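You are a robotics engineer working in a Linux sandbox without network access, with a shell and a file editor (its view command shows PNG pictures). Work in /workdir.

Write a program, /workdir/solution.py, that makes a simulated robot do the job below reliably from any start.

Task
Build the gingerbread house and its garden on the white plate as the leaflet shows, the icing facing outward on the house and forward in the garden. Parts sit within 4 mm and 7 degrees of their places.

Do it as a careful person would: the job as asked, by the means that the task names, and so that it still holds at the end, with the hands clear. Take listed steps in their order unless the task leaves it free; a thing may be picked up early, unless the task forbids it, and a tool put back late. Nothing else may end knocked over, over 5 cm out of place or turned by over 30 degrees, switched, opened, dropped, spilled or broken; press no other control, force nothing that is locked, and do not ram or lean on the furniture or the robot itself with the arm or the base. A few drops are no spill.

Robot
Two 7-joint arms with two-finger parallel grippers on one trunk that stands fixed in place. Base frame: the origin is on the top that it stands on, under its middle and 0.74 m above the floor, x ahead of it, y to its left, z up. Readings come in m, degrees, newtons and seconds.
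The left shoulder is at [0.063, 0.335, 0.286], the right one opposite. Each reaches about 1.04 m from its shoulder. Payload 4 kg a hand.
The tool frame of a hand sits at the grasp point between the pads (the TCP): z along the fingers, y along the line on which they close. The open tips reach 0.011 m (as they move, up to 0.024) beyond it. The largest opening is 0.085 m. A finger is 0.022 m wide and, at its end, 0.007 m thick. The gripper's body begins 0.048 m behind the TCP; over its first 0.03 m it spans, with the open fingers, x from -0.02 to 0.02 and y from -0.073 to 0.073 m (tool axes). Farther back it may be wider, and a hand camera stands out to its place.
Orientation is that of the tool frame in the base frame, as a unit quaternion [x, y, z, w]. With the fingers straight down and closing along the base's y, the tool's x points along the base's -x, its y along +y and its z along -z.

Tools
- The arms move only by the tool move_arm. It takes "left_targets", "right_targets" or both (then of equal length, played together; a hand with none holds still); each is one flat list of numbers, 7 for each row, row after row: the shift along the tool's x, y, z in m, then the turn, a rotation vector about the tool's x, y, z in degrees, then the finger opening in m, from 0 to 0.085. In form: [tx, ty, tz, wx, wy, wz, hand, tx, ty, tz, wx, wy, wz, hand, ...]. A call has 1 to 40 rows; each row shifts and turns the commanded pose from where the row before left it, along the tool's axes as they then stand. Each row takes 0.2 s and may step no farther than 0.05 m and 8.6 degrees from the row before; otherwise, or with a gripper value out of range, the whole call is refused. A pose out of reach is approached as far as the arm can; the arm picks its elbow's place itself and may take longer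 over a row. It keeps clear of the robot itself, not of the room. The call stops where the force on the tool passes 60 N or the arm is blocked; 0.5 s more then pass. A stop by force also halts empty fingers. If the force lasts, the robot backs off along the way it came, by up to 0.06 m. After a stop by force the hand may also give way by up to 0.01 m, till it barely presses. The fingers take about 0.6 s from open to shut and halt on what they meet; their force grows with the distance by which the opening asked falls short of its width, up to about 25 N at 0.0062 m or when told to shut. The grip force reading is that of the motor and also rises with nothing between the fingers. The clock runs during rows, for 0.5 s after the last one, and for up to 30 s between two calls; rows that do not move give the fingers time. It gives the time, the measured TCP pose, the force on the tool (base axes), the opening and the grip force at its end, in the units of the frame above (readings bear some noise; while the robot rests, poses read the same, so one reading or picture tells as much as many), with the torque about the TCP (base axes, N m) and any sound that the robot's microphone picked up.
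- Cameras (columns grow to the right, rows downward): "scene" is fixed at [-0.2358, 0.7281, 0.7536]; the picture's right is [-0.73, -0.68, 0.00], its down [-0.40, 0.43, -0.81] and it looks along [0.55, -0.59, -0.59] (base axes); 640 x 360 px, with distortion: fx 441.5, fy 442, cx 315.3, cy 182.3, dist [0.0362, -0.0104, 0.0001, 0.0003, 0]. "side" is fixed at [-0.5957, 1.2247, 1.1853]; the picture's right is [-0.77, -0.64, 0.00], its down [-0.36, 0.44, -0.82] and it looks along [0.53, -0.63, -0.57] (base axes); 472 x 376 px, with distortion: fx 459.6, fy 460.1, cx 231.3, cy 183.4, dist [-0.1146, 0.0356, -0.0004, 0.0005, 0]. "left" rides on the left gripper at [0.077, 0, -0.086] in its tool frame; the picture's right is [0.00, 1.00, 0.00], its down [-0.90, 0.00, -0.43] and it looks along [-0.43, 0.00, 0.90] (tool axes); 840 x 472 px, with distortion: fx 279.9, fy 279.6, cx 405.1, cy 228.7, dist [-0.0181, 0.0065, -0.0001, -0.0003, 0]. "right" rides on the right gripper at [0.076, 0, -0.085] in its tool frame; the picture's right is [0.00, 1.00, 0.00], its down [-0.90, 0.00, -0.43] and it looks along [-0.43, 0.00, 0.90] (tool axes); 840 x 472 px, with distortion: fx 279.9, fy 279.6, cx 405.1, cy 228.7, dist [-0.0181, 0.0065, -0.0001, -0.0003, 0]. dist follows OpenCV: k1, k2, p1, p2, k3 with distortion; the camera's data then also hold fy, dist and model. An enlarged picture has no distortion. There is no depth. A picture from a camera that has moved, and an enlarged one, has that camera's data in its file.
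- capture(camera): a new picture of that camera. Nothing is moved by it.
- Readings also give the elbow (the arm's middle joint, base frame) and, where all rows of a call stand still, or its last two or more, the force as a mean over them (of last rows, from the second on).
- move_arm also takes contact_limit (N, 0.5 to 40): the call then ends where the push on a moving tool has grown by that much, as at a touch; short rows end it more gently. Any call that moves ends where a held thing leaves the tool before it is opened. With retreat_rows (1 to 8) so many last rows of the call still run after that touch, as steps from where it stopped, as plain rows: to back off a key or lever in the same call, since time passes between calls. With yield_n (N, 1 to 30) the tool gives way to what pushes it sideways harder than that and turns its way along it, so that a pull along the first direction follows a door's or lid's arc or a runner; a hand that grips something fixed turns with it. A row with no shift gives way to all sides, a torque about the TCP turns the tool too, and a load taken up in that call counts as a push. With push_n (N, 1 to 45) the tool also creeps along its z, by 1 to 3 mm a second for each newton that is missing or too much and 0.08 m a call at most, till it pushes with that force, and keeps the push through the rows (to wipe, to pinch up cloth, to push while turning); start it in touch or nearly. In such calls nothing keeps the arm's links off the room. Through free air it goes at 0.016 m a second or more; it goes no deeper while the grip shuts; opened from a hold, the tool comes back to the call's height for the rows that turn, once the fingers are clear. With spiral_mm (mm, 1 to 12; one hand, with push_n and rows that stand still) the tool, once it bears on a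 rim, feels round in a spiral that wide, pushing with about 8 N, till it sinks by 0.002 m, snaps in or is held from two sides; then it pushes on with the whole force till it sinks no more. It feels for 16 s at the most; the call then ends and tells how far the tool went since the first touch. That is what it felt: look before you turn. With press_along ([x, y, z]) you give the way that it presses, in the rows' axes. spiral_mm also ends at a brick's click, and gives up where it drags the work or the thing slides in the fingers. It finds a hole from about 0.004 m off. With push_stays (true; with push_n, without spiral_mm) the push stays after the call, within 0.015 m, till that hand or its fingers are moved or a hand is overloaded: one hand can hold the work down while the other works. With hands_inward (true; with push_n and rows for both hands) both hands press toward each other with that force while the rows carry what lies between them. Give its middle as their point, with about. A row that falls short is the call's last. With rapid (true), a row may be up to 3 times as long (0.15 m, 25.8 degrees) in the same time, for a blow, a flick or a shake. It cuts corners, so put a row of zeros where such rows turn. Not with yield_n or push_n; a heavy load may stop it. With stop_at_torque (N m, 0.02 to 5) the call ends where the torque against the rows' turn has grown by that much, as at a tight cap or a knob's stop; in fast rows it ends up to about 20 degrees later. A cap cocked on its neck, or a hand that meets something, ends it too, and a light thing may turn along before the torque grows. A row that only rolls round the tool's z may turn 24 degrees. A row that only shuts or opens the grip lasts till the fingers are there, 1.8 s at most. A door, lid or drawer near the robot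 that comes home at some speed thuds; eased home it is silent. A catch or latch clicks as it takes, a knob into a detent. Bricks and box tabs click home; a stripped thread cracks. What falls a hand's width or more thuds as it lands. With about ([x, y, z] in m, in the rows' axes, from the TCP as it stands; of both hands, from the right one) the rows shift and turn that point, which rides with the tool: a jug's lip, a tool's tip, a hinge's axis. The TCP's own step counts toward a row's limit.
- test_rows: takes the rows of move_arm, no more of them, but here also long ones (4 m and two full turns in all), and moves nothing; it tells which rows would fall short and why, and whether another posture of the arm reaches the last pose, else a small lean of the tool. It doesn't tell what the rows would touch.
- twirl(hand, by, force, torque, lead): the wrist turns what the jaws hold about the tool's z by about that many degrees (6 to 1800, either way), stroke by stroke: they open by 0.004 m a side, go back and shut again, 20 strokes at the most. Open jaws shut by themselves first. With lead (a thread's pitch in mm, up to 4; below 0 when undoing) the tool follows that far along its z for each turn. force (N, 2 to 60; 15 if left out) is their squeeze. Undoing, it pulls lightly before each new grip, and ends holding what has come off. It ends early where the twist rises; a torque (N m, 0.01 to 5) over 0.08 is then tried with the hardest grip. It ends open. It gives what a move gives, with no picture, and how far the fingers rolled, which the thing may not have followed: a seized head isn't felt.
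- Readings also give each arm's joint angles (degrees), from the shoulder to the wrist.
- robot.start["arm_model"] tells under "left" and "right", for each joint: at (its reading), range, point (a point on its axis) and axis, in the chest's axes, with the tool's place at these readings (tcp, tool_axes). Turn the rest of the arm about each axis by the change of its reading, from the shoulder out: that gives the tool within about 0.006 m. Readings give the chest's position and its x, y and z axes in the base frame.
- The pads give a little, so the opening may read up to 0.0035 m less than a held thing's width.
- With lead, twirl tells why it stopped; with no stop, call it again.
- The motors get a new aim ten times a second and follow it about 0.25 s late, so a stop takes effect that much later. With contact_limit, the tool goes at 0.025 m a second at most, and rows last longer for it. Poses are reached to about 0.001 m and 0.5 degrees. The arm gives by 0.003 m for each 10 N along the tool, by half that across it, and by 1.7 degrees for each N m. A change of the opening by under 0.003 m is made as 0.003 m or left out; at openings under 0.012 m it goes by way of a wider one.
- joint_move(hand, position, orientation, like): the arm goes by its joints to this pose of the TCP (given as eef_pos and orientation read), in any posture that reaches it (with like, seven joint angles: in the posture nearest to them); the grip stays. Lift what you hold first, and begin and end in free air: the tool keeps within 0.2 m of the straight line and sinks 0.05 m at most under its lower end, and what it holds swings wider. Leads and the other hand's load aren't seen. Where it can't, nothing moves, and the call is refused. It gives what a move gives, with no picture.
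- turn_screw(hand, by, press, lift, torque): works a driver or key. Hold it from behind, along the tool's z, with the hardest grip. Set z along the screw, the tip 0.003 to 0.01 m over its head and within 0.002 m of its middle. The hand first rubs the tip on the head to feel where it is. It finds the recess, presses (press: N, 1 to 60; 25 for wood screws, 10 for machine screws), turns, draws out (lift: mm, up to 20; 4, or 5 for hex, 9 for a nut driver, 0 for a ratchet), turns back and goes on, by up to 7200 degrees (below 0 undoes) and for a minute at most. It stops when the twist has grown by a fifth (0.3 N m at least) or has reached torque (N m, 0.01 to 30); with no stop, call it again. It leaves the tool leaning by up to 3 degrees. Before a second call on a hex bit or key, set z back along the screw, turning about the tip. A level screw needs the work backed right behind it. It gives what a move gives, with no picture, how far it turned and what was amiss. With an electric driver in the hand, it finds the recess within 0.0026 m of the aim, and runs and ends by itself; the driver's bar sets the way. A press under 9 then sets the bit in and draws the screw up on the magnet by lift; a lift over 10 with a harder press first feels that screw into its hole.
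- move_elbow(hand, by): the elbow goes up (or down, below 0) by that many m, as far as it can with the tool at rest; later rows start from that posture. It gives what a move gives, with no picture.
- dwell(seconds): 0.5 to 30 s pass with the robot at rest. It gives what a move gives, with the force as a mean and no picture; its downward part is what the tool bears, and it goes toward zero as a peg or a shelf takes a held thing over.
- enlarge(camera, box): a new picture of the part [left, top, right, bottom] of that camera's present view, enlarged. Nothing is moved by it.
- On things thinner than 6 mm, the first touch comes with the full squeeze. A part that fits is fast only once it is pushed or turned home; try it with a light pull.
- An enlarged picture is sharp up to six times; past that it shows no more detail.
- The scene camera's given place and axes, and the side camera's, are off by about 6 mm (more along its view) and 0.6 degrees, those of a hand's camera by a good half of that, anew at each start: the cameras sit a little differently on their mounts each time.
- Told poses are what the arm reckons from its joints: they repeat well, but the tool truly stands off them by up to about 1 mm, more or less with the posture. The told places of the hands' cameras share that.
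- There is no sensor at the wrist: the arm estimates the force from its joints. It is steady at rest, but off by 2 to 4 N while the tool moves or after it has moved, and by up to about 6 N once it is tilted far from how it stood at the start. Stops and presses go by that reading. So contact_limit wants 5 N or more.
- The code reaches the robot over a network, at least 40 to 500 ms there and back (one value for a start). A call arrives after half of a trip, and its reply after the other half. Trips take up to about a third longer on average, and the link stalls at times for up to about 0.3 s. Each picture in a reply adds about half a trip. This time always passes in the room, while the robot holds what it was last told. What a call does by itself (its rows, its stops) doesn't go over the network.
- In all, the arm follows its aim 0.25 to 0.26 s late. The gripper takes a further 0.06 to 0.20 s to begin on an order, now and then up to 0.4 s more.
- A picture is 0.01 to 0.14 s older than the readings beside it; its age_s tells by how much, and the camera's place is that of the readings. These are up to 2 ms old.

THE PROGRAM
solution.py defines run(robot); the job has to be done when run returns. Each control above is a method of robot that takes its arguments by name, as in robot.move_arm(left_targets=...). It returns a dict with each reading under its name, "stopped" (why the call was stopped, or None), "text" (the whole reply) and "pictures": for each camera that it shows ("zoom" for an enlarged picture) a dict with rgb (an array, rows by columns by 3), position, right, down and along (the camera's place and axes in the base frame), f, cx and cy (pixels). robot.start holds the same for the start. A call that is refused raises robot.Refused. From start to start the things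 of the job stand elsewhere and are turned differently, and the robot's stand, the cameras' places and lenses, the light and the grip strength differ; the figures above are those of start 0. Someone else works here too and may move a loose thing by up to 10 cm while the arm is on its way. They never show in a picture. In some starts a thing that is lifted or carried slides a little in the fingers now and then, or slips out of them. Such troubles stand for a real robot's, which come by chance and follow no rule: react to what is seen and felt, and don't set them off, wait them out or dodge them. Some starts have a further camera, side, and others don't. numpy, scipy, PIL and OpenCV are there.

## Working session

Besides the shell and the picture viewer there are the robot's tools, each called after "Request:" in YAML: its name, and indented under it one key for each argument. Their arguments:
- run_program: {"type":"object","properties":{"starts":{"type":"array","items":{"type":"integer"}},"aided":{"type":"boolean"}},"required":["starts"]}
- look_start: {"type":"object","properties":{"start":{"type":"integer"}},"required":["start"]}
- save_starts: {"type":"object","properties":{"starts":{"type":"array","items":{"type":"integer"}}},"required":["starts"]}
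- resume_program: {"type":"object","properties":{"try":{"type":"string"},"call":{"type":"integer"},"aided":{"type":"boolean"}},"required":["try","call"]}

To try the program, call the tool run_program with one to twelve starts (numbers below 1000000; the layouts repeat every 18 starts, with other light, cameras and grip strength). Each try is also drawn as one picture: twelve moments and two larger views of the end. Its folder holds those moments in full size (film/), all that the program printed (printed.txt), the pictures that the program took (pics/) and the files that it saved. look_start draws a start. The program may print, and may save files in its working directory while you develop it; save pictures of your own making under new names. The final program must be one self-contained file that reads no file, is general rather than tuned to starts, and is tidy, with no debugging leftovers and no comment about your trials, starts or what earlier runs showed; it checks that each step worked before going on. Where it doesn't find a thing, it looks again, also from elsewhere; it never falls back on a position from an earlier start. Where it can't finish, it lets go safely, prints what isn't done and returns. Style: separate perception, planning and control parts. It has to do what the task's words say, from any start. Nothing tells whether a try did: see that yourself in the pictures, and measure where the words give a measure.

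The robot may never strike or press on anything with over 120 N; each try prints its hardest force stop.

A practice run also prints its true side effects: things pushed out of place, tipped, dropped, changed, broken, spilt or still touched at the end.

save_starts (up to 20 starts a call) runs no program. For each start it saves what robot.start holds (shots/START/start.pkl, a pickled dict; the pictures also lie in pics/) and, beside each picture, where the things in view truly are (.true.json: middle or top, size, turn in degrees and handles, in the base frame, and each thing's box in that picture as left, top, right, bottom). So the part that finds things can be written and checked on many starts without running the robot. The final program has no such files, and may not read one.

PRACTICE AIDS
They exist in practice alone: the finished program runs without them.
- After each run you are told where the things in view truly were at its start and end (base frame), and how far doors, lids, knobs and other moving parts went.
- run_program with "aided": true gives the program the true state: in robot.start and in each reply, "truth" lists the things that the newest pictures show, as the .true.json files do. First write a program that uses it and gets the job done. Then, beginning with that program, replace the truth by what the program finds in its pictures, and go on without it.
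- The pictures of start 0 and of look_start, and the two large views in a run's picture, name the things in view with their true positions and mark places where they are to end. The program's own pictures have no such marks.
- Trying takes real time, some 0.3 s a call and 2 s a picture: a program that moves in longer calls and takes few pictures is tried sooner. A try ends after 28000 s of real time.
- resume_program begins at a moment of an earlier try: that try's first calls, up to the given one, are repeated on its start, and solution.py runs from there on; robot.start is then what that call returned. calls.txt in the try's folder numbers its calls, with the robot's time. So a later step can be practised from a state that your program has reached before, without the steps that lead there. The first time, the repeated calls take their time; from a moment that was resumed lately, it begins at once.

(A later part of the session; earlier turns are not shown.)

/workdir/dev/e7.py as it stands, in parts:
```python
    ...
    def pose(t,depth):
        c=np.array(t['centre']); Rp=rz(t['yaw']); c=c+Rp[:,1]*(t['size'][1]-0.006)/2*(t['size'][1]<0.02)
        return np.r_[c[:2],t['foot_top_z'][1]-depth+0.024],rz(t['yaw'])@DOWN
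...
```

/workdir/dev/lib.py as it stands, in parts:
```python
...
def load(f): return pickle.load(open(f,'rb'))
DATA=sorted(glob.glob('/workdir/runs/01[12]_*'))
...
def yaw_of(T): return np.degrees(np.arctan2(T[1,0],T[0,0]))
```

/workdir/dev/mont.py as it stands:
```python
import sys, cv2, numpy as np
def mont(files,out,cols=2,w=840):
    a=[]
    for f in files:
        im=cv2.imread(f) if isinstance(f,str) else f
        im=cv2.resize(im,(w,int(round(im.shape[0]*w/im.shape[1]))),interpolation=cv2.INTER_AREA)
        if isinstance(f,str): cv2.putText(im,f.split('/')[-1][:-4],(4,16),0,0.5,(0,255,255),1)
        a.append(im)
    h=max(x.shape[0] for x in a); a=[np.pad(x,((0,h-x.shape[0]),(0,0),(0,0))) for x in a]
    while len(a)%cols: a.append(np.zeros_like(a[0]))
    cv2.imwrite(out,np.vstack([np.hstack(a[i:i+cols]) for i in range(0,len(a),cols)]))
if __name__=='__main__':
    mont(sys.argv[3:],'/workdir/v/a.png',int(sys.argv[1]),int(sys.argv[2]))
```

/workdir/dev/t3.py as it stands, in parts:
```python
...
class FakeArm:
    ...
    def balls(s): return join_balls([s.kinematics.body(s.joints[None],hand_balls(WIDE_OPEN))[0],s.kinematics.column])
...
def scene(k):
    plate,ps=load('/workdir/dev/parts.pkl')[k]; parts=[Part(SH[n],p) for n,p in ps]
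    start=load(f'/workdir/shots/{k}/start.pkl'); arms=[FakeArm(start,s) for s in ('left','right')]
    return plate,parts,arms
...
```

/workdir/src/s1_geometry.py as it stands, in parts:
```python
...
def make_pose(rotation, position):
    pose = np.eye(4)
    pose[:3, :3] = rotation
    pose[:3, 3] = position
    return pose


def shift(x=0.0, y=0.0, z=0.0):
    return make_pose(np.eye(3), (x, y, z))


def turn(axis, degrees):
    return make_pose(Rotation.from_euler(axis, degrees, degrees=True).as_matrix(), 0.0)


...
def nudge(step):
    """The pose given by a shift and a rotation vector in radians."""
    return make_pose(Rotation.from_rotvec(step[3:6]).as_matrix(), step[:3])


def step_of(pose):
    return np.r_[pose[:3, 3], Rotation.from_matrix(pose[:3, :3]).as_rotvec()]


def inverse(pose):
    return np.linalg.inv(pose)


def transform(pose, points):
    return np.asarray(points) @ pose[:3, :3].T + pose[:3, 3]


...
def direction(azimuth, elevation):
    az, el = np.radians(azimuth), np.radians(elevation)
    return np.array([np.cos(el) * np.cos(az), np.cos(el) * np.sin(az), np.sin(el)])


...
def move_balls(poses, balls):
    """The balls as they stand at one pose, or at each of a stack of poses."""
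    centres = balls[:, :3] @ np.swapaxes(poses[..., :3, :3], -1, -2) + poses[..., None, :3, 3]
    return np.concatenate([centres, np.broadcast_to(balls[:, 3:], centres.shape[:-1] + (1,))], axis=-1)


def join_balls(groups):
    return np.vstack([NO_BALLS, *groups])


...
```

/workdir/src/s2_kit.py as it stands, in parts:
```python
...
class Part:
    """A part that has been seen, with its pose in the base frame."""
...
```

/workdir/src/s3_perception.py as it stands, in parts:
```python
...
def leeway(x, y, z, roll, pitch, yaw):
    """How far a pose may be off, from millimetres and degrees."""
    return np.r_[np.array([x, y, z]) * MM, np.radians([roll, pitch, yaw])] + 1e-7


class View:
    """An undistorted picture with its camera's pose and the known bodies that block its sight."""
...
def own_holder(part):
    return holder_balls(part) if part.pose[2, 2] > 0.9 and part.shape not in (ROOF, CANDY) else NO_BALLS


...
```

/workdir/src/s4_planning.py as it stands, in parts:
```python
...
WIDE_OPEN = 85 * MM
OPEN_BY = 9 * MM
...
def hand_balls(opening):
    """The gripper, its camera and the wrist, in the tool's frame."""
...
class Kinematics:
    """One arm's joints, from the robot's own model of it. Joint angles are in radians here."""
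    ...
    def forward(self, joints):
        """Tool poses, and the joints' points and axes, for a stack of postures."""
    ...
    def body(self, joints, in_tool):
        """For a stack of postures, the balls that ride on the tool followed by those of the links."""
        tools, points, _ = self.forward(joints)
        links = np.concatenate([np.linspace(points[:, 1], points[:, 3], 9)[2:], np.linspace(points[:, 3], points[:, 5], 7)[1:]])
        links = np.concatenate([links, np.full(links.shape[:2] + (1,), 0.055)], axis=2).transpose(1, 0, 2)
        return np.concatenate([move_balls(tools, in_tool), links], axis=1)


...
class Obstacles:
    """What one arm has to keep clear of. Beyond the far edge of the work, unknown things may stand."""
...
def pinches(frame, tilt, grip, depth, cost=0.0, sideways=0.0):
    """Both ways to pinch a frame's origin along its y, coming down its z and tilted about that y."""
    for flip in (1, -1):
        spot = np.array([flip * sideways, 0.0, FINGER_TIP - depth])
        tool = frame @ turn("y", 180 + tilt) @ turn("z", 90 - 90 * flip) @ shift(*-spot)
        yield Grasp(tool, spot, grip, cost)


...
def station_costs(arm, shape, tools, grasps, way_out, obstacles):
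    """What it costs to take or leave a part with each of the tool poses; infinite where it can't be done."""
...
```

```bash
cd /workdir/dev; cat > t4.py <<'EOF'
from t3 import *
for k in range(18):
    plate,parts,arms=scene(k); holders=join_balls(own_holder(p) for p in parts); far=max(p.balls[:,0].max() for p in parts)
    places=[p for s in LEAFLET for p in s]; i=[p.shape for p in places].index(RED_LOLLIPOP)
    built=[Part(p.shape,plate@p.pose) for p in places[:i]]; left=[p for p in parts if p.shape in (FENCE,MAN)]
    red=[p for p in parts if p.shape is RED_LOLLIPOP][0]; place=places[i]
    print(k,'plate',plate[:2,3],'yaw %.0f'%yaw_of(plate),'ball',transform(red.pose,[0,0,BALL_HEIGHT])[:2],'dir %.0f'%np.degrees(np.arctan2(red.pose[1,2],red.pose[0,2])),'hole',(plate@place.pose)[:2,3])
    for arm in arms:
        ob=Obstacles(join_balls([p.balls for p in left+built]+[holders,MAST,[a for a in arms if a is not arm][0].balls()]),arm.kinematics.column,far)
        s='   '+arm.side[0]
        for tilt in (15,25,35,45,55,65,75,82):
            gs=[g for az in range(0,360,30) for g in pinches(shift(z=BALL_HEIGHT)@turn('z',az),tilt,BALL_GRIP,6*MM,sideways=4*MM*(tilt>20))]
            pk=station_costs(arm,red.shape,red.pose@np.array([g.tool for g in gs]),gs,UP,ob)[0]
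            pl=station_costs(arm,red.shape,plate@place.pose@np.array([g.tool for g in gs]),gs,UP,ob)[0]
            s+=' | %d: %4.1f,%4.1f %4.1f,%4.1f'%(tilt,pk[::2].min(),pl[::2].min(),pk[1::2].min(),pl[1::2].min())
        print(s.replace(' inf','   -'))
EOF
python3 t4.py
```

```text
0 plate [ 0.18 -0.01] yaw -91 ball [ 0.35 -0.33] dir 41 hole [0.16 0.09]
   l | 15:    -, 1.8    -, 1.9 | 25:    -, 2.4    -, 2.4 | 35:    -, 3.3    -, 3.3 | 45: 11.7, 6.6 10.2, 5.5 | 55:  8.8,   -  8.3,   - | 65:  8.8,   -  8.3,   - | 75:    -,   -    -,   - | 82:    -,   -    -,   -
   r | 15:    -, 0.4    -, 0.4 | 25:    -, 1.5    -, 1.3 | 35:    -, 2.3    -, 2.3 | 45: 12.0, 3.4 11.0, 3.4 | 55:  9.0, 6.5  8.4, 7.2 | 65:  7.2,   -  6.9,   - | 75:    -,   -    -,   - | 82:    -,   -    -,   -
1 plate [ 0.28 -0.03] yaw -180 ball [ 0.33 -0.39] dir 51 hole [ 0.38 -0.01]
   l | 15:    -, 0.4    -, 1.1 | 25:    -, 1.5    -, 1.5 | 35:    -, 2.2    -, 4.8 | 45:  6.4, 5.7  4.7, 6.2 | 55:  4.1, 8.0  4.1, 8.3 | 65:    -,11.5    -,   - | 75:    -,20.1    -,   - | 82:    -,   -    -,   -
   r | 15:    -, 0.4    -, 1.1 | 25:    -, 1.7    -, 1.5 | 35:    -, 3.3    -, 4.8 | 45:  6.6, 7.7  5.2, 7.5 | 55:  3.1,13.7  3.2,14.5 | 65:  2.1,19.9  2.1,   - | 75:  1.8,   -  1.8,   - | 82:    -,   -    -,   -
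2 plate [ 0.26 -0.01] yaw -86 ball [ 0.28 -0.36] dir -8 hole [0.24 0.09]
   l | 15:    -, 1.2    -, 1.2 | 25:    -, 2.3    -, 2.3 | 35:    -, 3.3    -, 3.4 | 45:    -, 5.5    -, 5.5 | 55:    -,   -    -, 7.4 | 65:    -,   -    -,   - | 75:    -,   -    -,   - | 82:    -,   -    -,   -
   r | 15:    -, 0.4    -, 0.4 | 25:    -, 1.0    -, 1.0 | 35:    -, 2.3    -, 2.3 | 45:    -, 3.4    -, 3.4 | 55:  3.7, 4.9    -, 7.3 | 65:  2.1, 7.7    -,   - | 75:  3.0,   -    -,   - | 82:    -,   -    -,   -
3 plate [0.27 0.02] yaw 7 ball [ 0.27 -0.39] dir -107 hole [ 0.17 -0.01]
   l | 15:    -, 0.4    -, 0.6 | 25:    -, 1.5    -, 1.5 | 35:    -, 2.7    -, 2.7 | 45:    -,   -    -, 6.8 | 55:    -,   -    -,   - | 65:    -,   -    -,   - | 75:    -,   -    -,   - | 82:    -,   -    -,   -
   r | 15:    -, 0.6    -, 1.6 | 25:    -, 2.3    -, 2.3 | 35:    -, 3.7    -, 3.7 | 45:  4.7, 6.0    -, 6.2 | 55:  4.6,   -    -,   - | 65:    -,   -    -,   - | 75:    -,   -    -,   - | 82:    -,   -    -,   -
4 plate [ 0.31 -0.02] yaw -88 ball [ 0.32 -0.36] dir -109 hole [0.29 0.08]
   l | 15:    -, 0.7    -, 0.7 | 25:    -, 2.0    -, 2.0 | 35:    -, 3.3    -, 3.3 | 45:    -, 5.4    -, 5.0 | 55:    -,   -    -, 7.3 | 65:    -,   -    -,   - | 75:    -,   -    -,   - | 82:    -,   -    -,   -
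   r | 15:    -, 0.4    -, 0.4 | 25:    -, 1.0    -, 1.0 | 35:    -, 2.3    -, 2.3 | 45:  4.6, 3.5    -, 3.5 | 55:  4.0, 6.8  4.4, 7.3 | 65:  3.5, 8.7  3.5,   - | 75:    -,12.4    -,   - | 82:    -,   -    -,   -
5 plate [0.32 0.01] yaw -91 ball [ 0.3  -0.29] dir -67 hole [0.3  0.11]
   l | 15:    -, 0.6    -, 0.6 | 25:    -, 1.9    -, 2.0 | 35:    -, 3.3    -, 3.3 | 45:    -, 5.0    -, 5.0 | 55:    -, 8.0    -, 7.2 | 65:    -,   -    -,   - | 75:    -,   -    -,   - | 82:    -,   -    -,   -
   r | 15:    -, 0.4    -, 0.4 | 25:    -, 1.0    -, 1.0 | 35:    -, 2.9    -, 2.9 | 45:    -, 6.6    -, 6.4 | 55:    -, 8.1    -, 8.4 | 65:    -,   -    -,   - | 75:    -,   -    -,   - | 82:    -,   -    -,   -
6 plate [ 0.3  -0.04] yaw -2 ball [ 0.29 -0.4 ] dir 8 hole [ 0.2  -0.06]
   l | 15:    -, 0.4    -, 0.4 | 25:    -, 1.0    -, 1.0 | 35:    -, 2.0    -, 2.0 | 45:    -, 3.4    -, 3.4 | 55:    -, 5.9    -, 7.2 | 65:    -,   -    -,   - | 75:    -,   -    -,   - | 82:    -,   -    -,   -
   r | 15:    -, 0.4    -, 1.5 | 25:    -, 1.3    -, 2.3 | 35:    -, 3.3    -, 3.3 | 45:  6.0, 5.5    -, 5.5 | 55:  2.9,   -    -,   - | 65:  1.9,   -  3.3,   - | 75:  2.4,   -  2.4,   - | 82:    -,   -    -,   -
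7 plate [ 0.26 -0.05] yaw -91 ball [ 0.36 -0.31] dir -28 hole [0.24 0.05]
   l | 15:    -, 0.7    -, 0.6 | 25:    -, 2.0    -, 2.0 | 35:    -, 3.3    -, 3.3 | 45:    -, 5.5    -, 5.0 | 55:    -,   -    -, 7.2 | 65:    -,   -    -,   - | 75:    -,   -    -,   - | 82:  5.3,   -  3.2,   -
   r | 15:    -, 0.4    -, 0.4 | 25:    -, 1.0    -, 1.0 | 35:    -, 2.3 16.5, 2.0 | 45: 11.9, 3.4 11.4, 3.4 | 55:  8.4, 4.9  8.4, 7.2 | 65:  6.0, 7.0  5.8,   - | 75:  4.3,12.4  3.7,   - | 82:  4.9,   -  2.7,   -
8 plate [ 0.23 -0.  ] yaw 103 ball [ 0.32 -0.31] dir 90 hole [ 0.27 -0.09]
   l | 15:    -, 0.7    -, 0.4 | 25:    -, 1.5    -, 1.0 | 35:    -, 2.2    -, 2.2 | 45:    -, 6.2    -, 6.8 | 55:  3.5, 8.7  3.5,11.1 | 65:  2.2,16.3  2.2,   - | 75:  1.4,   -  1.4,   - | 82:    -,   -    -,   -
   r | 15:    -, 0.4    -, 0.4 | 25:    -, 1.0    -, 1.0 | 35:    -, 2.0    -, 2.0 | 45:    -, 3.2    -, 3.2 | 55:  3.5, 5.5  3.5, 7.2 | 65:  2.9, 9.0  2.9,   - | 75:  3.1,24.9  3.1,   - | 82:    -,   -    -,   -
9 plate [0.27 0.01] yaw -82 ball [ 0.34 -0.27] dir -167 hole [0.24 0.1 ]
   l | 15:    -, 1.3    -, 1.6 | 25:    -, 2.3    -, 2.3 | 35:    -, 3.3    -, 3.4 | 45:    -, 5.5    -, 5.5 | 55:    -,   -    -, 7.9 | 65:  3.4,   -  3.4,   - | 75:  2.1,   -  2.1,   - | 82:  1.7,   -  1.6,   -
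   r | 15:    -, 0.4    -, 0.4 | 25:    -, 1.0    -, 1.0 | 35:    -, 2.3    -, 2.3 | 45:    -, 3.4    -, 3.4 | 55:    -, 4.9    -, 7.2 | 65:    -, 7.9    -,   - | 75:    -,   -    -,   - | 82:    -,   -  2.6,   -
10 plate [ 0.23 -0.03] yaw 91 ball [ 0.24 -0.28] dir 122 hole [ 0.25 -0.13]
   l | 15:    -, 0.4    -, 0.4 | 25:    -, 1.0    -, 1.0 | 35:    -, 3.4    -, 3.4 | 45:    -, 6.2    -, 6.9 | 55:    -,13.2    -,16.7 | 65:    -,   -    -,   - | 75:    -,   -    -,   - | 82:    -,   -    -,   -
   r | 15:    -, 0.9    -, 0.9 | 25:    -, 1.5    -, 1.5 | 35:    -, 2.1    -, 2.1 | 45:    -, 3.4    -, 3.6 | 55:    -, 6.4    -, 7.2 | 65:    -,15.0    -,   - | 75:    -,25.9    -,   - | 82:    -,   -    -,   -
11 plate [ 0.21 -0.05] yaw 102 ball [ 0.36 -0.34] dir 48 hole [ 0.25 -0.14]
   l | 15:    -, 0.4    -, 0.4 | 25:    -, 1.3    -, 1.0 | 35:    -, 2.3    -, 2.3 | 45:    -, 6.1    -, 6.7 | 55:    -,11.6    -,12.0 | 65:    -,19.3    -,   - | 75:    -,   -    -,   - | 82:    -,   -    -,   -
   r | 15:    -, 0.5    -, 0.5 | 25:    -, 1.0    -, 1.0 | 35:    -, 2.0    -, 2.0 | 45:    -, 3.5    -, 3.2 | 55:    -, 6.6    -,10.1 | 65:    -,17.5    -,   - | 75:    -,26.6    -,   - | 82:    -,   -    -,   -
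12 plate [ 0.33 -0.04] yaw -99 ball [ 0.39 -0.38] dir -19 hole [0.32 0.06]
   l | 15:    -, 0.4    -, 0.4 | 25:    -, 1.0    -, 1.0 | 35:    -, 2.0    -, 2.0 | 45:    -, 5.0    -, 3.3 | 55:    -, 6.8    -, 7.2 | 65:    -,12.5    -,   - | 75:    -,18.7    -,   - | 82:    -,   -    -,   -
   r | 15:    -, 0.4    -, 0.4 | 25:    -, 1.0    -, 1.0 | 35:    -, 2.0    -, 2.0 | 45:    -, 3.4    -, 3.4 | 55:    -, 8.0    -, 8.4 | 65:  8.6,10.1    -,   - | 75:  5.5,   -    -,   - | 82:  4.6,   -  3.7,   -
13 plate [ 0.27 -0.06] yaw 3 ball [ 0.29 -0.33] dir 149 hole [ 0.17 -0.08]
   l | 15:    -, 0.4    -, 0.4 | 25:    -, 1.0    -, 1.0 | 35:    -, 2.0    -, 2.0 | 45:    -, 3.2    -, 3.2 | 55:    -, 5.6    -, 7.3 | 65:    -,   -    -,   - | 75:  2.6,   -  2.6,   - | 82:    -,   -    -,   -
   r | 15:    -, 0.6    -, 1.6 | 25:    -, 2.3    -, 2.4 | 35:    -, 3.3    -, 4.4 | 45:    -, 5.7    -,   - | 55:    -,   -    -,   - | 65:    -,   -    -,   - | 75:    -,   -    -,   - | 82:    -,   -    -,   -
14 plate [ 0.25 -0.05] yaw -90 ball [ 0.33 -0.3 ] dir 136 hole [0.23 0.05]
   l | 15:    -, 0.7    -, 0.6 | 25:    -, 2.0    -, 1.9 | 35:    -, 3.3    -, 3.3 | 45:    -, 5.5    -, 5.0 | 55:    -,   -    -, 7.2 | 65:  3.0,   -  3.0,   - | 75:  1.9,   -  1.9,   - | 82:  2.1,   -  2.1,   -
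   r | 15:    -, 0.4    -, 0.4 | 25:    -, 1.0    -, 1.0 | 35:    -, 2.3    -, 2.0 | 45:    -, 3.4    -, 3.4 | 55:    -, 4.9    -, 7.2 | 65:    -, 7.3    -,   - | 75:    -,   -    -,   - | 82:  2.8,   -  2.8,   -
15 plate [ 0.28 -0.08] yaw 12 ball [ 0.41 -0.44] dir -30 hole [ 0.19 -0.12]
   l | 15:    -, 0.4    -, 0.4 | 25:    -, 1.0    -, 1.0 | 35:    -, 2.0    -, 2.0 | 45:    -, 4.6    -, 4.6 | 55:    -,   -    -,   - | 65:    -,   -    -,   - | 75:    -,   -    -,   - | 82:    -,   -    -,   -
   r | 15:    -, 1.3    -, 1.6 | 25:    -, 2.3    -, 3.2 | 35:    -, 3.3    -,   - | 45:    -, 7.3    -,   - | 55:    -,   -    -,   - | 65:  6.6,   -    -,   - | 75:  4.5,   -  5.3,   - | 82:  3.6,   -  2.0,   -
16 plate [0.27 0.01] yaw -68 ball [ 0.25 -0.37] dir 179 hole [0.21 0.09]
   l | 15:    -, 1.9    -, 1.9 | 25:    -, 3.2    -, 3.2 | 35:    -, 3.9    -, 3.9 | 45:    -,   -    -, 5.5 | 55:    -,   -    -,   - | 65:    -,   -    -,   - | 75:    -,   -    -,   - | 82:    -,   -    -,   -
   r | 15:    -, 0.4    -, 0.4 | 25:    -, 1.0    -, 1.0 | 35:    -, 2.3    -, 2.3 | 45:    -, 5.0    -, 5.0 | 55:    -,   -    -,   - | 65:    -,   -    -,   - | 75:    -,   -    -,   - | 82:    -,   -    -,   -
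17 plate [0.27 0.02] yaw -24 ball [ 0.28 -0.35] dir -130 hole [0.17 0.04]
   l | 15:    -, 0.7    -, 1.9 | 25:    -, 2.6    -, 3.4 | 35:    -, 4.7    -, 4.7 | 45:    -, 6.3    -, 6.3 | 55:    -,   -    -,   - | 65:    -,   -    -,   - | 75:    -,   -    -,   - | 82:    -,   -    -,   -
   r | 15:    -, 0.4    -, 0.7 | 25:    -, 1.3    -, 2.0 | 35:    -, 3.4    -, 3.4 | 45:    -,   -    -,   - | 55:    -,   -    -,   - | 65:    -,   -    -,   - | 75:    -,   -    -,   - | 82:    -,   -    -,   -
```

```bash
cd /workdir; python3 dev/mont.py 3 640 runs/011_start23/sur_right1.png runs/012_start27/sur_right1.png runs/012_start28/sur_right1.png runs/012_start29/sur_right1.png runs/012_start31/sur_right1.png runs/012_start32/sur_right1.png runs/012_start33/sur_right1.png runs/012_start34/sur_right1.png runs/012_start35/sur_right1.png; ls runs/012_start27
```

```text
cal_left0.pkl
cal_left0.png
cal_left1.pkl
cal_left1.png
cal_left2.pkl
cal_left2.png
cal_right0.pkl
cal_right0.png
cal_right1.pkl
cal_right1.png
cal_right2.pkl
cal_right2.png
calls.txt
film
film.png
leaf.pkl
leaf.png
log.txt
over.pkl
over.png
overw.pkl
overw.png
pics
printed.txt
solution.py
sur_left0.pkl
sur_left0.png
sur_left1.pkl
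sur_left1.png
sur_left2.pkl
sur_left2.png
sur_right0.pkl
sur_right0.png
sur_right1.pkl
sur_right1.png
sur_right2.pkl
sur_right2.png
```

View /workdir/v/a.png

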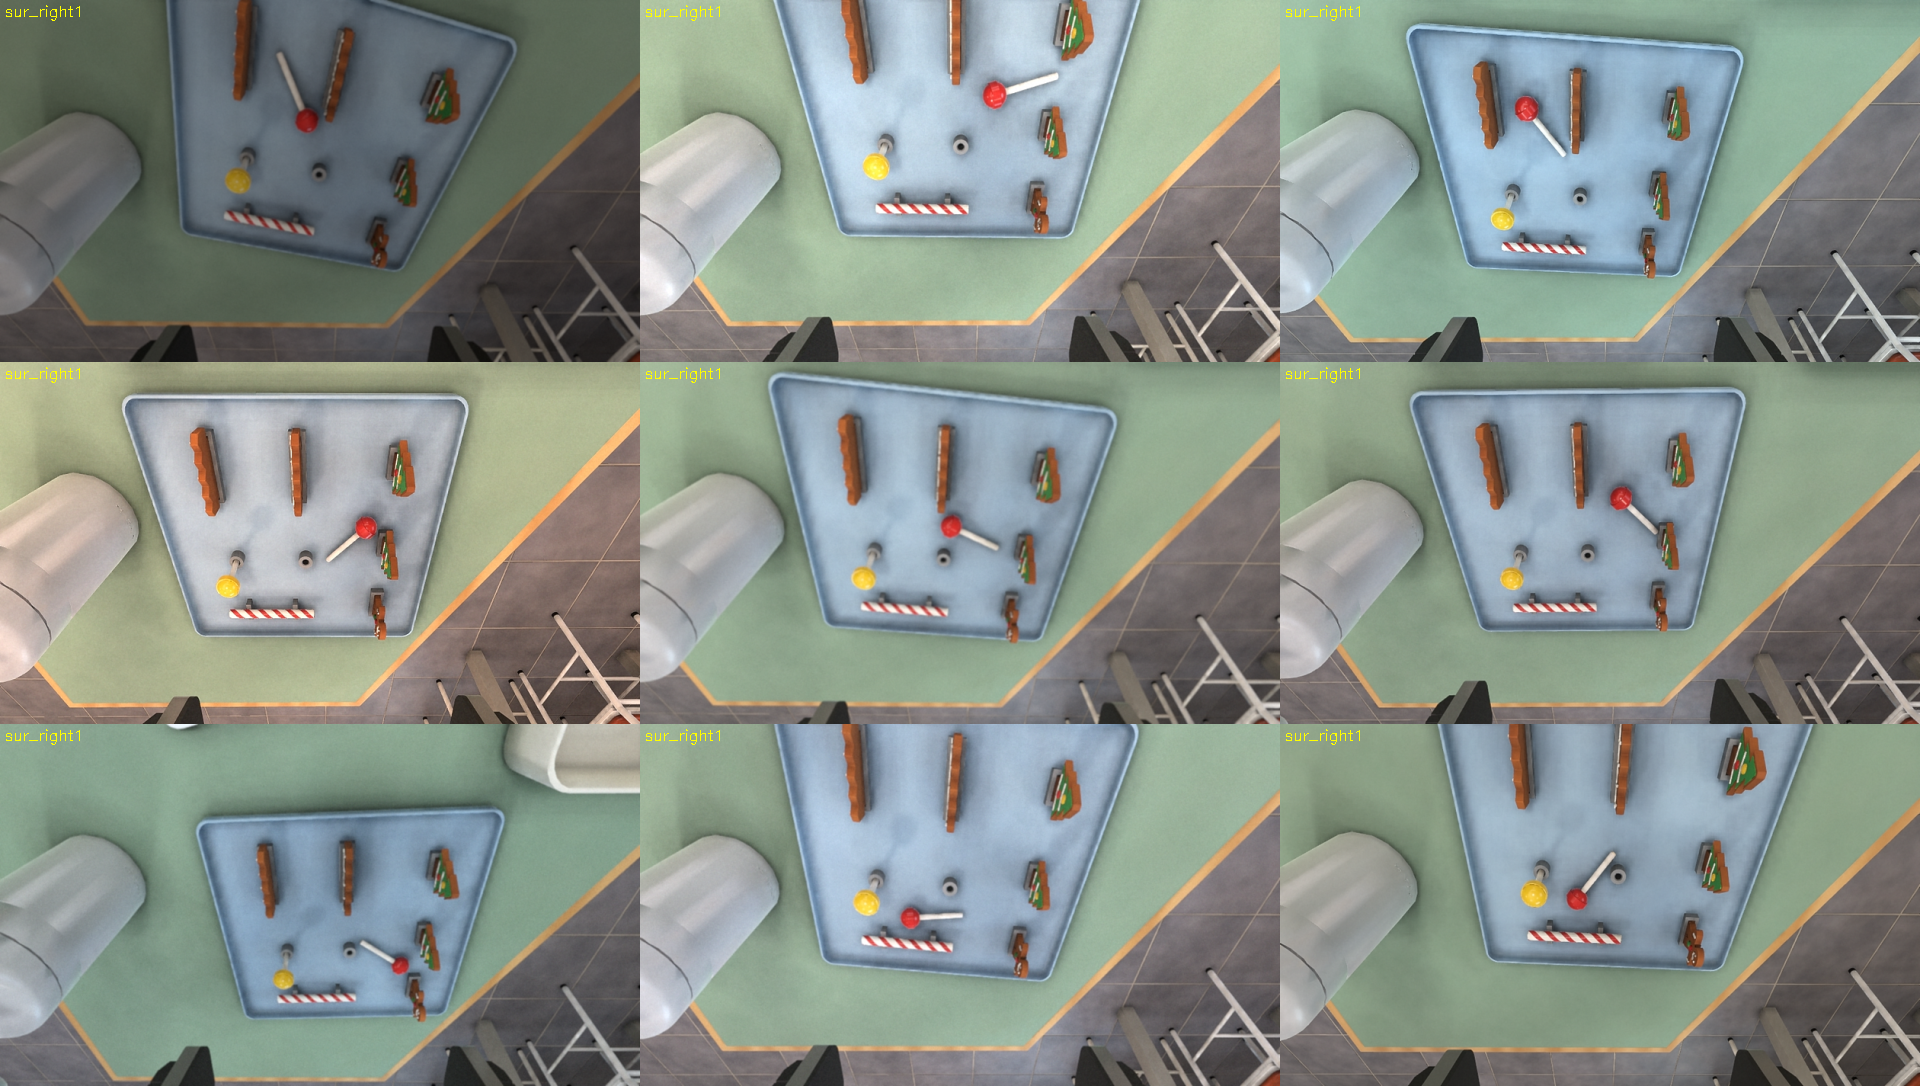

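```bash
cd /workdir/dev; cat kin.py | sed -n '/class Arm2/,$p'; python3 - <<'EOF'
from lib import *
s=load('/workdir/shots/2/start.pkl')
print(s['arm_model']['left']['range'], s['arm_model']['right']['range'])
print(s.keys()); p=s['pictures']['left']; print({k:v for k,v in p.items() if k!='rgb'})
for t in load(DATA[0]+'/overw.pkl')['truth']: print({k:v for k,v in t.items() if k!='box'})
EOF
cat ../runs/013_start2/calls.txt | head -12; cat ../runs/013_start2/log.txt | head -20 | cut -c1-250
```

```text
class Arm2(Arm):
    def __init__(s,robot,name,st):
        super().__init__(robot,name,st); s.k=Kin(robot.start,name); s.n_=0
    def jm(s,p,R,q3=0):
        q,m=s.k.ik(np.array(p,float),R,q3)
        if m[0]<2: print('no ik',s.n,np.round(p,3),np.degrees(q).round(),m); return None
        try: st=s.r.joint_move(hand=s.n,position=[float(v) for v in p],orientation=[float(v) for v in Rot.from_matrix(R).as_quat()],like=[float(v) for v in np.degrees(q[0])])
        except s.r.Refused as e: print('refused',e); return None
        s.update(st); s.cp=np.array(p,float); s.cR=R.copy()
        print(s.n,'jm t',st['time'],np.round(p,4),'->',s.p,'ang',round(np.degrees(Rot.from_matrix(s.R.T@R).magnitude()),2),st['stopped'],np.degrees(q[0]).round(),st[s.n+'_joint angles'])
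        return st
    def shot(s,name,target=None,zoom=1.,cam=None):
        cam=cam or s.n
        if zoom==1: r=s.r.capture(camera=cam); pic=r['pictures'][cam]
        else:
            v=CAM_R.T@(s.R.T@(np.array(target)-s.p)-CAM_P); u=405.1+279.9*v[0]/v[2]; w=228.7+279.9*v[1]/v[2]
            hw,hh=420/zoom,236/zoom
            u=np.clip(u,hw,840-hw); w=np.clip(w,hh,472-hh)
            r=s.r.enlarge(camera=cam,box=[int(u-hw),int(w-hh),int(u+hw),int(w+hh)]); pic=r['pictures']['zoom']
        pickle.dump(dict(pic=pic,p=s.p,R=s.R,arm=s.n,q=s.st[s.n+'_joint angles'],truth=r.get('truth')),open(name+'.pkl','wb'))
        cv2.imwrite(name+'.png',pic['rgb'][...,::-1])
        return pic
[[-175.0, 175.0], [-126.0, 126.0], [-175.0, 175.0], [2.0, 145.0], [-175.0, 175.0], [-117.0, 117.0], [-175.0, 175.0]] [[-175.0, 175.0], [-126.0, 126.0], [-175.0, 175.0], [2.0, 145.0], [-175.0, 175.0], [-117.0, 117.0], [-175.0, 175.0]]
dict_keys(['stopped', 'text', 'time', 'left_eef_pos', 'left_orientation', 'left_ft_force', 'left_torque', 'left_finger_gap', 'left_gripper_force', 'left_joint angles', 'left_elbow', 'right_eef_pos', 'right_orientation', 'right_ft_force', 'right_torque', 'right_finger_gap', 'right_gripper_force', 'right_joint angles', 'right_elbow', 'chest position', 'chest axes', 'pictures', 'arm_model'])
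{'position': array([0.3 , 0.02, 0.36]), 'right': array([ 0.,  1., -0.]), 'down': array([0.9 , 0.  , 0.43]), 'along': array([ 0.43, -0.  , -0.9 ]), 'f': 279.9, 'cx': 405.1, 'cy': 228.7, 'fy': 279.6, 'dist': array([-0.02,  0.01, -0.  , -0.  ,  0.  ]), 'model': 'radial', 'age_s': 0.026}
{'name': 'building plate', 'centre': [0.184, -0.012, 0.008], 'size': [0.25, 0.2, 0.016], 'yaw': -90.0, 'tilt': 0, 'foot_top_z': [0.0, 0.016]}
{'name': 'door gable', 'centre': [0.318, 0.384, 0.063], 'size': [0.1, 0.01, 0.116], 'yaw': -90.0, 'tilt': 0, 'foot_top_z': [0.005, 0.121]}
{'name': 'window gable', 'centre': [0.393, 0.384, 0.063], 'size': [0.1, 0.01, 0.116], 'yaw': -90.0, 'tilt': 0, 'foot_top_z': [0.005, 0.121]}
{'name': 'side wall biscuit', 'centre': [0.249, 0.384, 0.037], 'size': [0.084, 0.007, 0.064], 'yaw': -90.0, 'tilt': 0, 'foot_top_z': [0.005, 0.069]}
{'name': 'side wall biscuit', 'centre': [0.184, 0.384, 0.037], 'size': [0.084, 0.007, 0.064], 'yaw': -90.0, 'tilt': 0, 'foot_top_z': [0.005, 0.069]}
{'name': 'biscuit tree', 'centre': [0.373, -0.221, 0.043], 'size': [0.048, 0.01, 0.076], 'yaw': -90.0, 'tilt': 0, 'foot_top_z': [0.005, 0.081]}
{'name': 'biscuit tree', 'centre': [0.373, -0.306, 0.043], 'size': [0.048, 0.01, 0.076], 'yaw': -90.0, 'tilt': 0, 'foot_top_z': [0.005, 0.081]}
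{'name': 'gingerbread man', 'centre': [0.374, -0.391, 0.04], 'size': [0.046, 0.01, 0.07], 'yaw': -90.0, 'tilt': 0, 'foot_top_z': [0.005, 0.076]}
{'name': 'biscuit fence', 'centre': [0.194, -0.227, 0.026], 'size': [0.072, 0.007, 0.041], 'yaw': -90.0, 'tilt': 0, 'foot_top_z': [0.005, 0.046]}
{'name': 'biscuit fence', 'centre': [0.279, -0.227, 0.026], 'size': [0.072, 0.007, 0.041], 'yaw': -90.0, 'tilt': 0, 'foot_top_z': [0.005, 0.046]}
{'name': 'roof biscuit', 'centre': [0.361, 0.249, 0.016], 'size': [0.082, 0.128, 0.022], 'yaw': -90.0, 'tilt': 0, 'foot_top_z': [0.005, 0.028]}
{'name': 'roof biscuit', 'centre': [0.217, 0.249, 0.016], 'size': [0.082, 0.128, 0.022], 'yaw': -90.0, 'tilt': 0, 'foot_top_z': [0.005, 0.028]}
{'name': 'candy stick', 'centre': [0.24, -0.402, 0.021], 'size': [0.011, 0.011, 0.11], 'yaw': -90.0, 'tilt': 90, 'foot_top_z': [0.016, 0.027]}
{'name': 'red lollipop', 'centre': [0.336, -0.347, 0.014], 'size': [0.024, 0.024, 0.073], 'yaw': 131.0, 'tilt': 81, 'foot_top_z': [-0.004, 0.031]}
{'name': 'yellow lollipop', 'centre': [0.205, -0.327, 0.042], 'size': [0.024, 0.024, 0.073], 'yaw': -90.0, 'tilt': 0, 'foot_top_z': [0.005, 0.079]}
{'name': 'blue biscuit tray', 'centre': [0.28, -0.307, 0.01], 'size': [0.28, 0.3, 0.019], 'yaw': -90.0, 'tilt': 0, 'foot_top_z': [0.0, 0.019]}
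1 12.3 s joint_move
2 23.8 s joint_move
3 25.1 s move_arm
4 26.3 s move_arm
5 28.1 s move_arm
6 30.0 s move_arm
7 31.8 s move_arm
8 33.7 s move_arm
9 33.8 s enlarge
10 35.0 s move_arm
11 36.0 s move_arm
12 37.5 s move_arm
right jm t 12.3 [ 0.36 -0.35  0.3 ] -> [ 0.3596 -0.3498  0.3004] ang 0.16 None [ -4.   0.   0. 108.  -0.  72.  94.] [11.5, -0.3, 15.5, 108.2, 0.2, 72.1, 93.9]
left jm t 23.8 [0.3008 0.384  0.165 ] -> [0.3013 0.3841 0.1652] ang 0.3 None [-13.   4.   0. 133.  -0.  43. -77.] [-9.7, 4.4, 3.7, 132.7, -0.8, 42.8, -75.8]
left go [0.301 0.384 0.135] -> [0.3001 0.3842 0.1348] err 0.0008 0.23 None [-9.7, 8.9, 3.8, 136.0, -1.1, 35.1, -75.4] []
left go [0.301 0.384 0.075] -> [0.3011 0.3838 0.0751] err 0.0004 0.23 None [-12.6, 20.0, 0.5, 140.8, -0.8, 19.3, -76.0] []
## wall 0.0015 0 6.4:7.1/4.0 6.4:6.8/5.3 6.4:6.8/4.9 6.4:6.8/5.4 [0.1, -0.5, -0.3] 3, -0.0, 0.2858]
chest axes: [[1.0, 0.0, 0.0], [0.0, 1.0, 0.0], [0.0, 0.0, 1.0]]
left go [0.301 0.384 0.075] -> [0.3007 0.3843 0.0749] err 0.0003 0.2 None [-12.7, 20.0, 0.6, 140.8, -0.8, 19.3, -76.0] []
left go [0.301 0.384 0.125] -> [0.3008 0.3836 0.1256] err 0.0007 0.23 None [-11.9, 10.5, 1.2, 136.8, -0.5, 32.7, -76.4] []
left go [0.301 0.384 0.245] -> [0.3007 0.3842 0.2458] err 0.0008 0.14 None [-11.4, -4.1, 1.6, 122.7, 0.0, 61.3, -76.9] []
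left jm t 39.3 [0.2993 0.384  0.165 ] -> [0.2988 0.3844 0.1646] ang 0.29 None [-13.   4.   0. 133.  -0.  43. -80.] [-11.8, 4.4, 1.8, 133.0, -0.5, 42.7, -78.8]
left go [0.299 0.384 0.135] -> [0.2985 0.3842 0.1346] err 0.0009 0.29 None [-11.7, 8.8, 1.9, 136.2, -0.9, 35.1, -78.5] []
left go [0.299 0.384 0.075] -> [0.2991 0.3839 0.0751] err 0.0002 0.29 None [-12.0, 19.8, 1.6, 141.1, -2.4, 19.2, -77.1] []
## wall 0 3 6.4:7.7/7.2 6.4:7.7/5.3 6.4:6.5/0.0 6.4:6.8/0.0 [1.5, 0.2, 0.0] 3, -0.0, 0.2858]
chest axes: [[1.0, 0.0, 0.0], [0.0, 1.0, 0.0], [0.0, 0.0, 1.0]]
left go [0.299 0.384 0.075] -> [0.2986 0.3839 0.075 ] err 0.0007 0.16 None [-12.0, 19.8, 1.7, 141.3, -2.4, 19.0, -77.2] []
left go [0.299 0.384 0.125] -> [0.299  0.3838 0.1254] err 0.0005 0.23 None [-10.8, 10.2, 2.9, 137.3, -1.4, 32.4, -78.2] []
left go [0.299 0.384 0.245] -> [0.2979 0.3846 0.2447] err 0.0016 0.23 None [-10.1, -4.5, 3.2, 123.2, 0.0, 61.1, -79.8] []
left jm t 54.2 [0.2968 0.384  0.165 ] -> [0.2967 0.3838 0.1642] ang 0.06 None [-13.   4.   0. 133.  -0.  43. -79.] [-10.1, 4.1, 3.3, 133.4, -0.3, 42.6, -78.5]
left go [0.297 0.384 0.135] -> [0.297  0.3841 0.1349] err 0.0002 0.13 None [-10.1, 8.5, 3.3, 136.4, -0.8, 35.1, -77.9] []
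left go [0.297 0.384 0.075] -> [0.2965 0.3835 0.075 ] err 0.0006 0.13 None [-12.5, 19.7, 0.6, 141.6, -0.4, 18.9, -78.5] []
```

```bash
cd /workdir; cat > src/s5_control.py <<'EOF'
# ==================================================================================================
# Control
# ==================================================================================================

REST = np.radians([-35, 5, 0, 80, 0, 95, 0])
TOUCH = 6.0
HOLDING = 2.5


class Trouble(Exception):
    """A step did not work out."""


class Arm:
    """One arm with its gripper and camera. Its aim is the pose that it was last told to take."""

    def __init__(self, robot, side):
        self.robot, self.side = robot, side
        self.kinematics = Kinematics(robot.start, side)
        self.note(robot.start)
        self.aim, self.opening = self.pose, WIDE_OPEN
        self.drift = np.zeros(6)
        self.held = None
        self.lens = View(robot.start["pictures"][side])
        self.mount, self.correction = inverse(self.pose) @ self.lens.told, np.eye(4)

    def note(self, reply):
        position, orientation, joints, force, self.gap, self.squeeze = (
            reply[f"{self.side}_{name}"]
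            for name in ("eef_pos", "orientation", "joint angles", "ft_force", "finger_gap", "gripper_force"))
        self.pose = make_pose(Rotation.from_quat(orientation).as_matrix(), position)
        self.joints, self.force, self.stopped = np.radians(joints), np.array(force), reply["stopped"]
        if self.stopped:
            self.aim = self.pose
        noted(self, reply)  #DBG

    # ---- Where it is ----

    @property
    def camera(self):
        return self.mount @ self.correction

    @property
    def carried(self):
        """The held part as it stands in the base frame."""
        return Part(self.held.shape, self.pose @ self.held.pose)

    def in_tool(self, opening):
        return join_balls([hand_balls(opening), self.held.balls if self.held else NO_BALLS])

    def balls(self, postures=None):
        """The whole arm with what it holds, as it stands or in all of some postures."""
        postures = self.joints[None] if postures is None else postures
        return join_balls([*self.kinematics.body(postures, self.in_tool(self.opening)), self.kinematics.column])

    def fingers(self):
        balls = hand_balls(self.gap)
        return move_balls(self.pose, balls[balls[:, 2] > -80 * MM])

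    # ---- Looking ----

    def look(self, target, radius, blockers):
        """An enlarged view of all that lies within a radius of the target."""
        local = transform(inverse(self.pose @ self.camera), target)
        size = np.array(self.lens.rgb.shape[1::-1])
        scale = self.lens.f / max(local[2], 0.05)
        half = size * np.clip(scale * radius / size[1], 1 / 12, 0.499)
        middle = np.clip(scale * local[:2] + self.lens.middle, half, size - half)
        box = np.round(np.r_[middle - half, middle + half]).astype(int).tolist()
        picture = self.robot.enlarge(camera=self.side, box=box)["pictures"]["zoom"]
        return View(picture, self.correction, join_balls([self.fingers(), blockers]))

    # ---- Moving ----

    def follow(self, route):
        """Moves through the postures of a route, by the joints."""
        for first, last in zip(route, route[1:]):
            count = int(np.ceil(np.degrees(np.abs(last - first)[:6].max()) / 50 + 1e-3))
            for joints in np.linspace(first, last, count + 1)[1:]:
                self.aim = self.kinematics.forward(joints[None])[0][0]
                self.note(self.robot.joint_move(
                    hand=self.side, position=self.aim[:3, 3].tolist(), like=np.degrees(joints).tolist(),
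                    orientation=Rotation.from_matrix(self.aim[:3, :3]).as_quat().tolist()))
                self.check_load()
                if self.stopped:
                    raise Trouble(f"the {self.side} arm was stopped on its way")

    def play(self, rows, **options):
        self.note(self.robot.move_arm(**{f"{self.side}_targets": np.ravel(rows).tolist()}, **options))
        self.check_load()

    def move(self, goal, pace=25 * MM, **options):
        """Moves the aim in a straight line; false if something stopped the arm."""
        step = step_of(inverse(self.aim) @ goal)
        count = int(max(np.linalg.norm(step[:3]) / pace, np.degrees(np.linalg.norm(step[3:])) / 5)) + 1
        turns = Rotation.from_rotvec(np.arange(count)[:, None] * step[3:] / count)
        rows = [[*along, *np.degrees(step[3:]) / count, self.opening] for along in turns.inv().apply(step[:3] / count)]
        self.aim = goal
        self.play(rows, **options)
        return not self.stopped

    def steer(self, goal, free_way, **options):
        """Moves to a goal, allowing for how the arm has lately stood off its aim across a direction."""
        done = self.move(goal @ nudge(-self.drift), **options)
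        error = step_of(inverse(goal) @ self.pose)
        way = free_way @ goal[:3, :3]
        error[:3] -= way * dot(error[:3], way)
        if done:
            self.drift = np.clip(self.drift + 0.6 * error, -leeway(1, 1, 1, 0.5, 0.5, 0.5), leeway(1, 1, 1, 0.5, 0.5, 0.5))
        return done

    # ---- Gripping ----

    def set_opening(self, *openings):
        self.opening = openings[-1]
        self.play([[0, 0, 0, 0, 0, 0, opening] for opening in openings for _ in range(2)])

    def grip(self, grip):
        """Shuts the fingers step by step, never asking for much less than they have read; true if they hold."""
        narrowest, target = grip.width + 1.5 * MM + grip.most, grip.width - grip.squeeze
        for _ in range(16):
            asked = max(target, narrowest - grip.most)
            self.set_opening(asked + 5 * MM, asked)
            log('   grip %.1f -> %.1f %.1f N' % (asked / MM, self.gap / MM, self.squeeze))  #DBG
            narrowest = min(narrowest, self.gap)
            if self.squeeze >= HOLDING and (asked <= target or self.gap - asked > grip.squeeze + 0.3 * MM and self.gap < grip.width + 0.4 * MM):
                return True
            if self.squeeze < HOLDING and self.gap < grip.width - 0.9 * MM:
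                return False
            if self.squeeze < HOLDING and asked <= target:
                target = max(target - 0.1 * MM, grip.width - grip.most)
        return False

    def check_load(self):
        if self.held and "left the tool" in str(self.stopped):
            raise Trouble(f"the {self.held.shape.name} slipped out of the fingers")

    def release(self, grip):
        self.held = None
        self.set_opening(grip.width + OPEN_BY)


EOF
python3 - <<'EOF'
import re
s=open('/workdir/src/s4_planning.py').read()
print(s[-300:])
EOF
grep -rh "left the tool" runs/*/log.txt runs/*/printed.txt | cut -c1-400 | head -5
```

```text
, (place.depth + 3 * MM) * UP)
                cost = costs[k] + 4 * (1 - sight_share(part.shape, goal, eye + place.depth * UP, obstacles.fine))
                if best is None or cost < best.cost:
                    best = Transfer(arm, part, group[chosen[k]], pairs[k][1], cost)
    return best



## lolly 23.0:23.6/0.2 22.5:23.2/2.3 22.0:22.9/3.1 21.5:21.7/0.0 21.0:21.1/1.2 20.5:21.1/3.4 20.0:21.1/3.6 19.5:19.2/36.0 [-0.7, -1.5, 1.1]  hand): the held thing left the tool; the commanded pose is now the measured one
## wall 0 3 6.4:7.7/6.5 6.4:7.7/4.2 6.4:7.9/3.9 6.4:6.0/0.0 [0.8, -0.8, 0.1]  hand): the held thing left the tool; the commanded pose is now the measured one
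left go [0.3   0.384 0.077] -> [0.2993 0.3837 0.0771] err 0.0004 0.16 stopped in row 1 (left hand): the held thing left the tool; the commanded pose is now the measured one [-10.4, 19.4, 3.1, 141.0, -2.9, 19.8, -74.0] []
```

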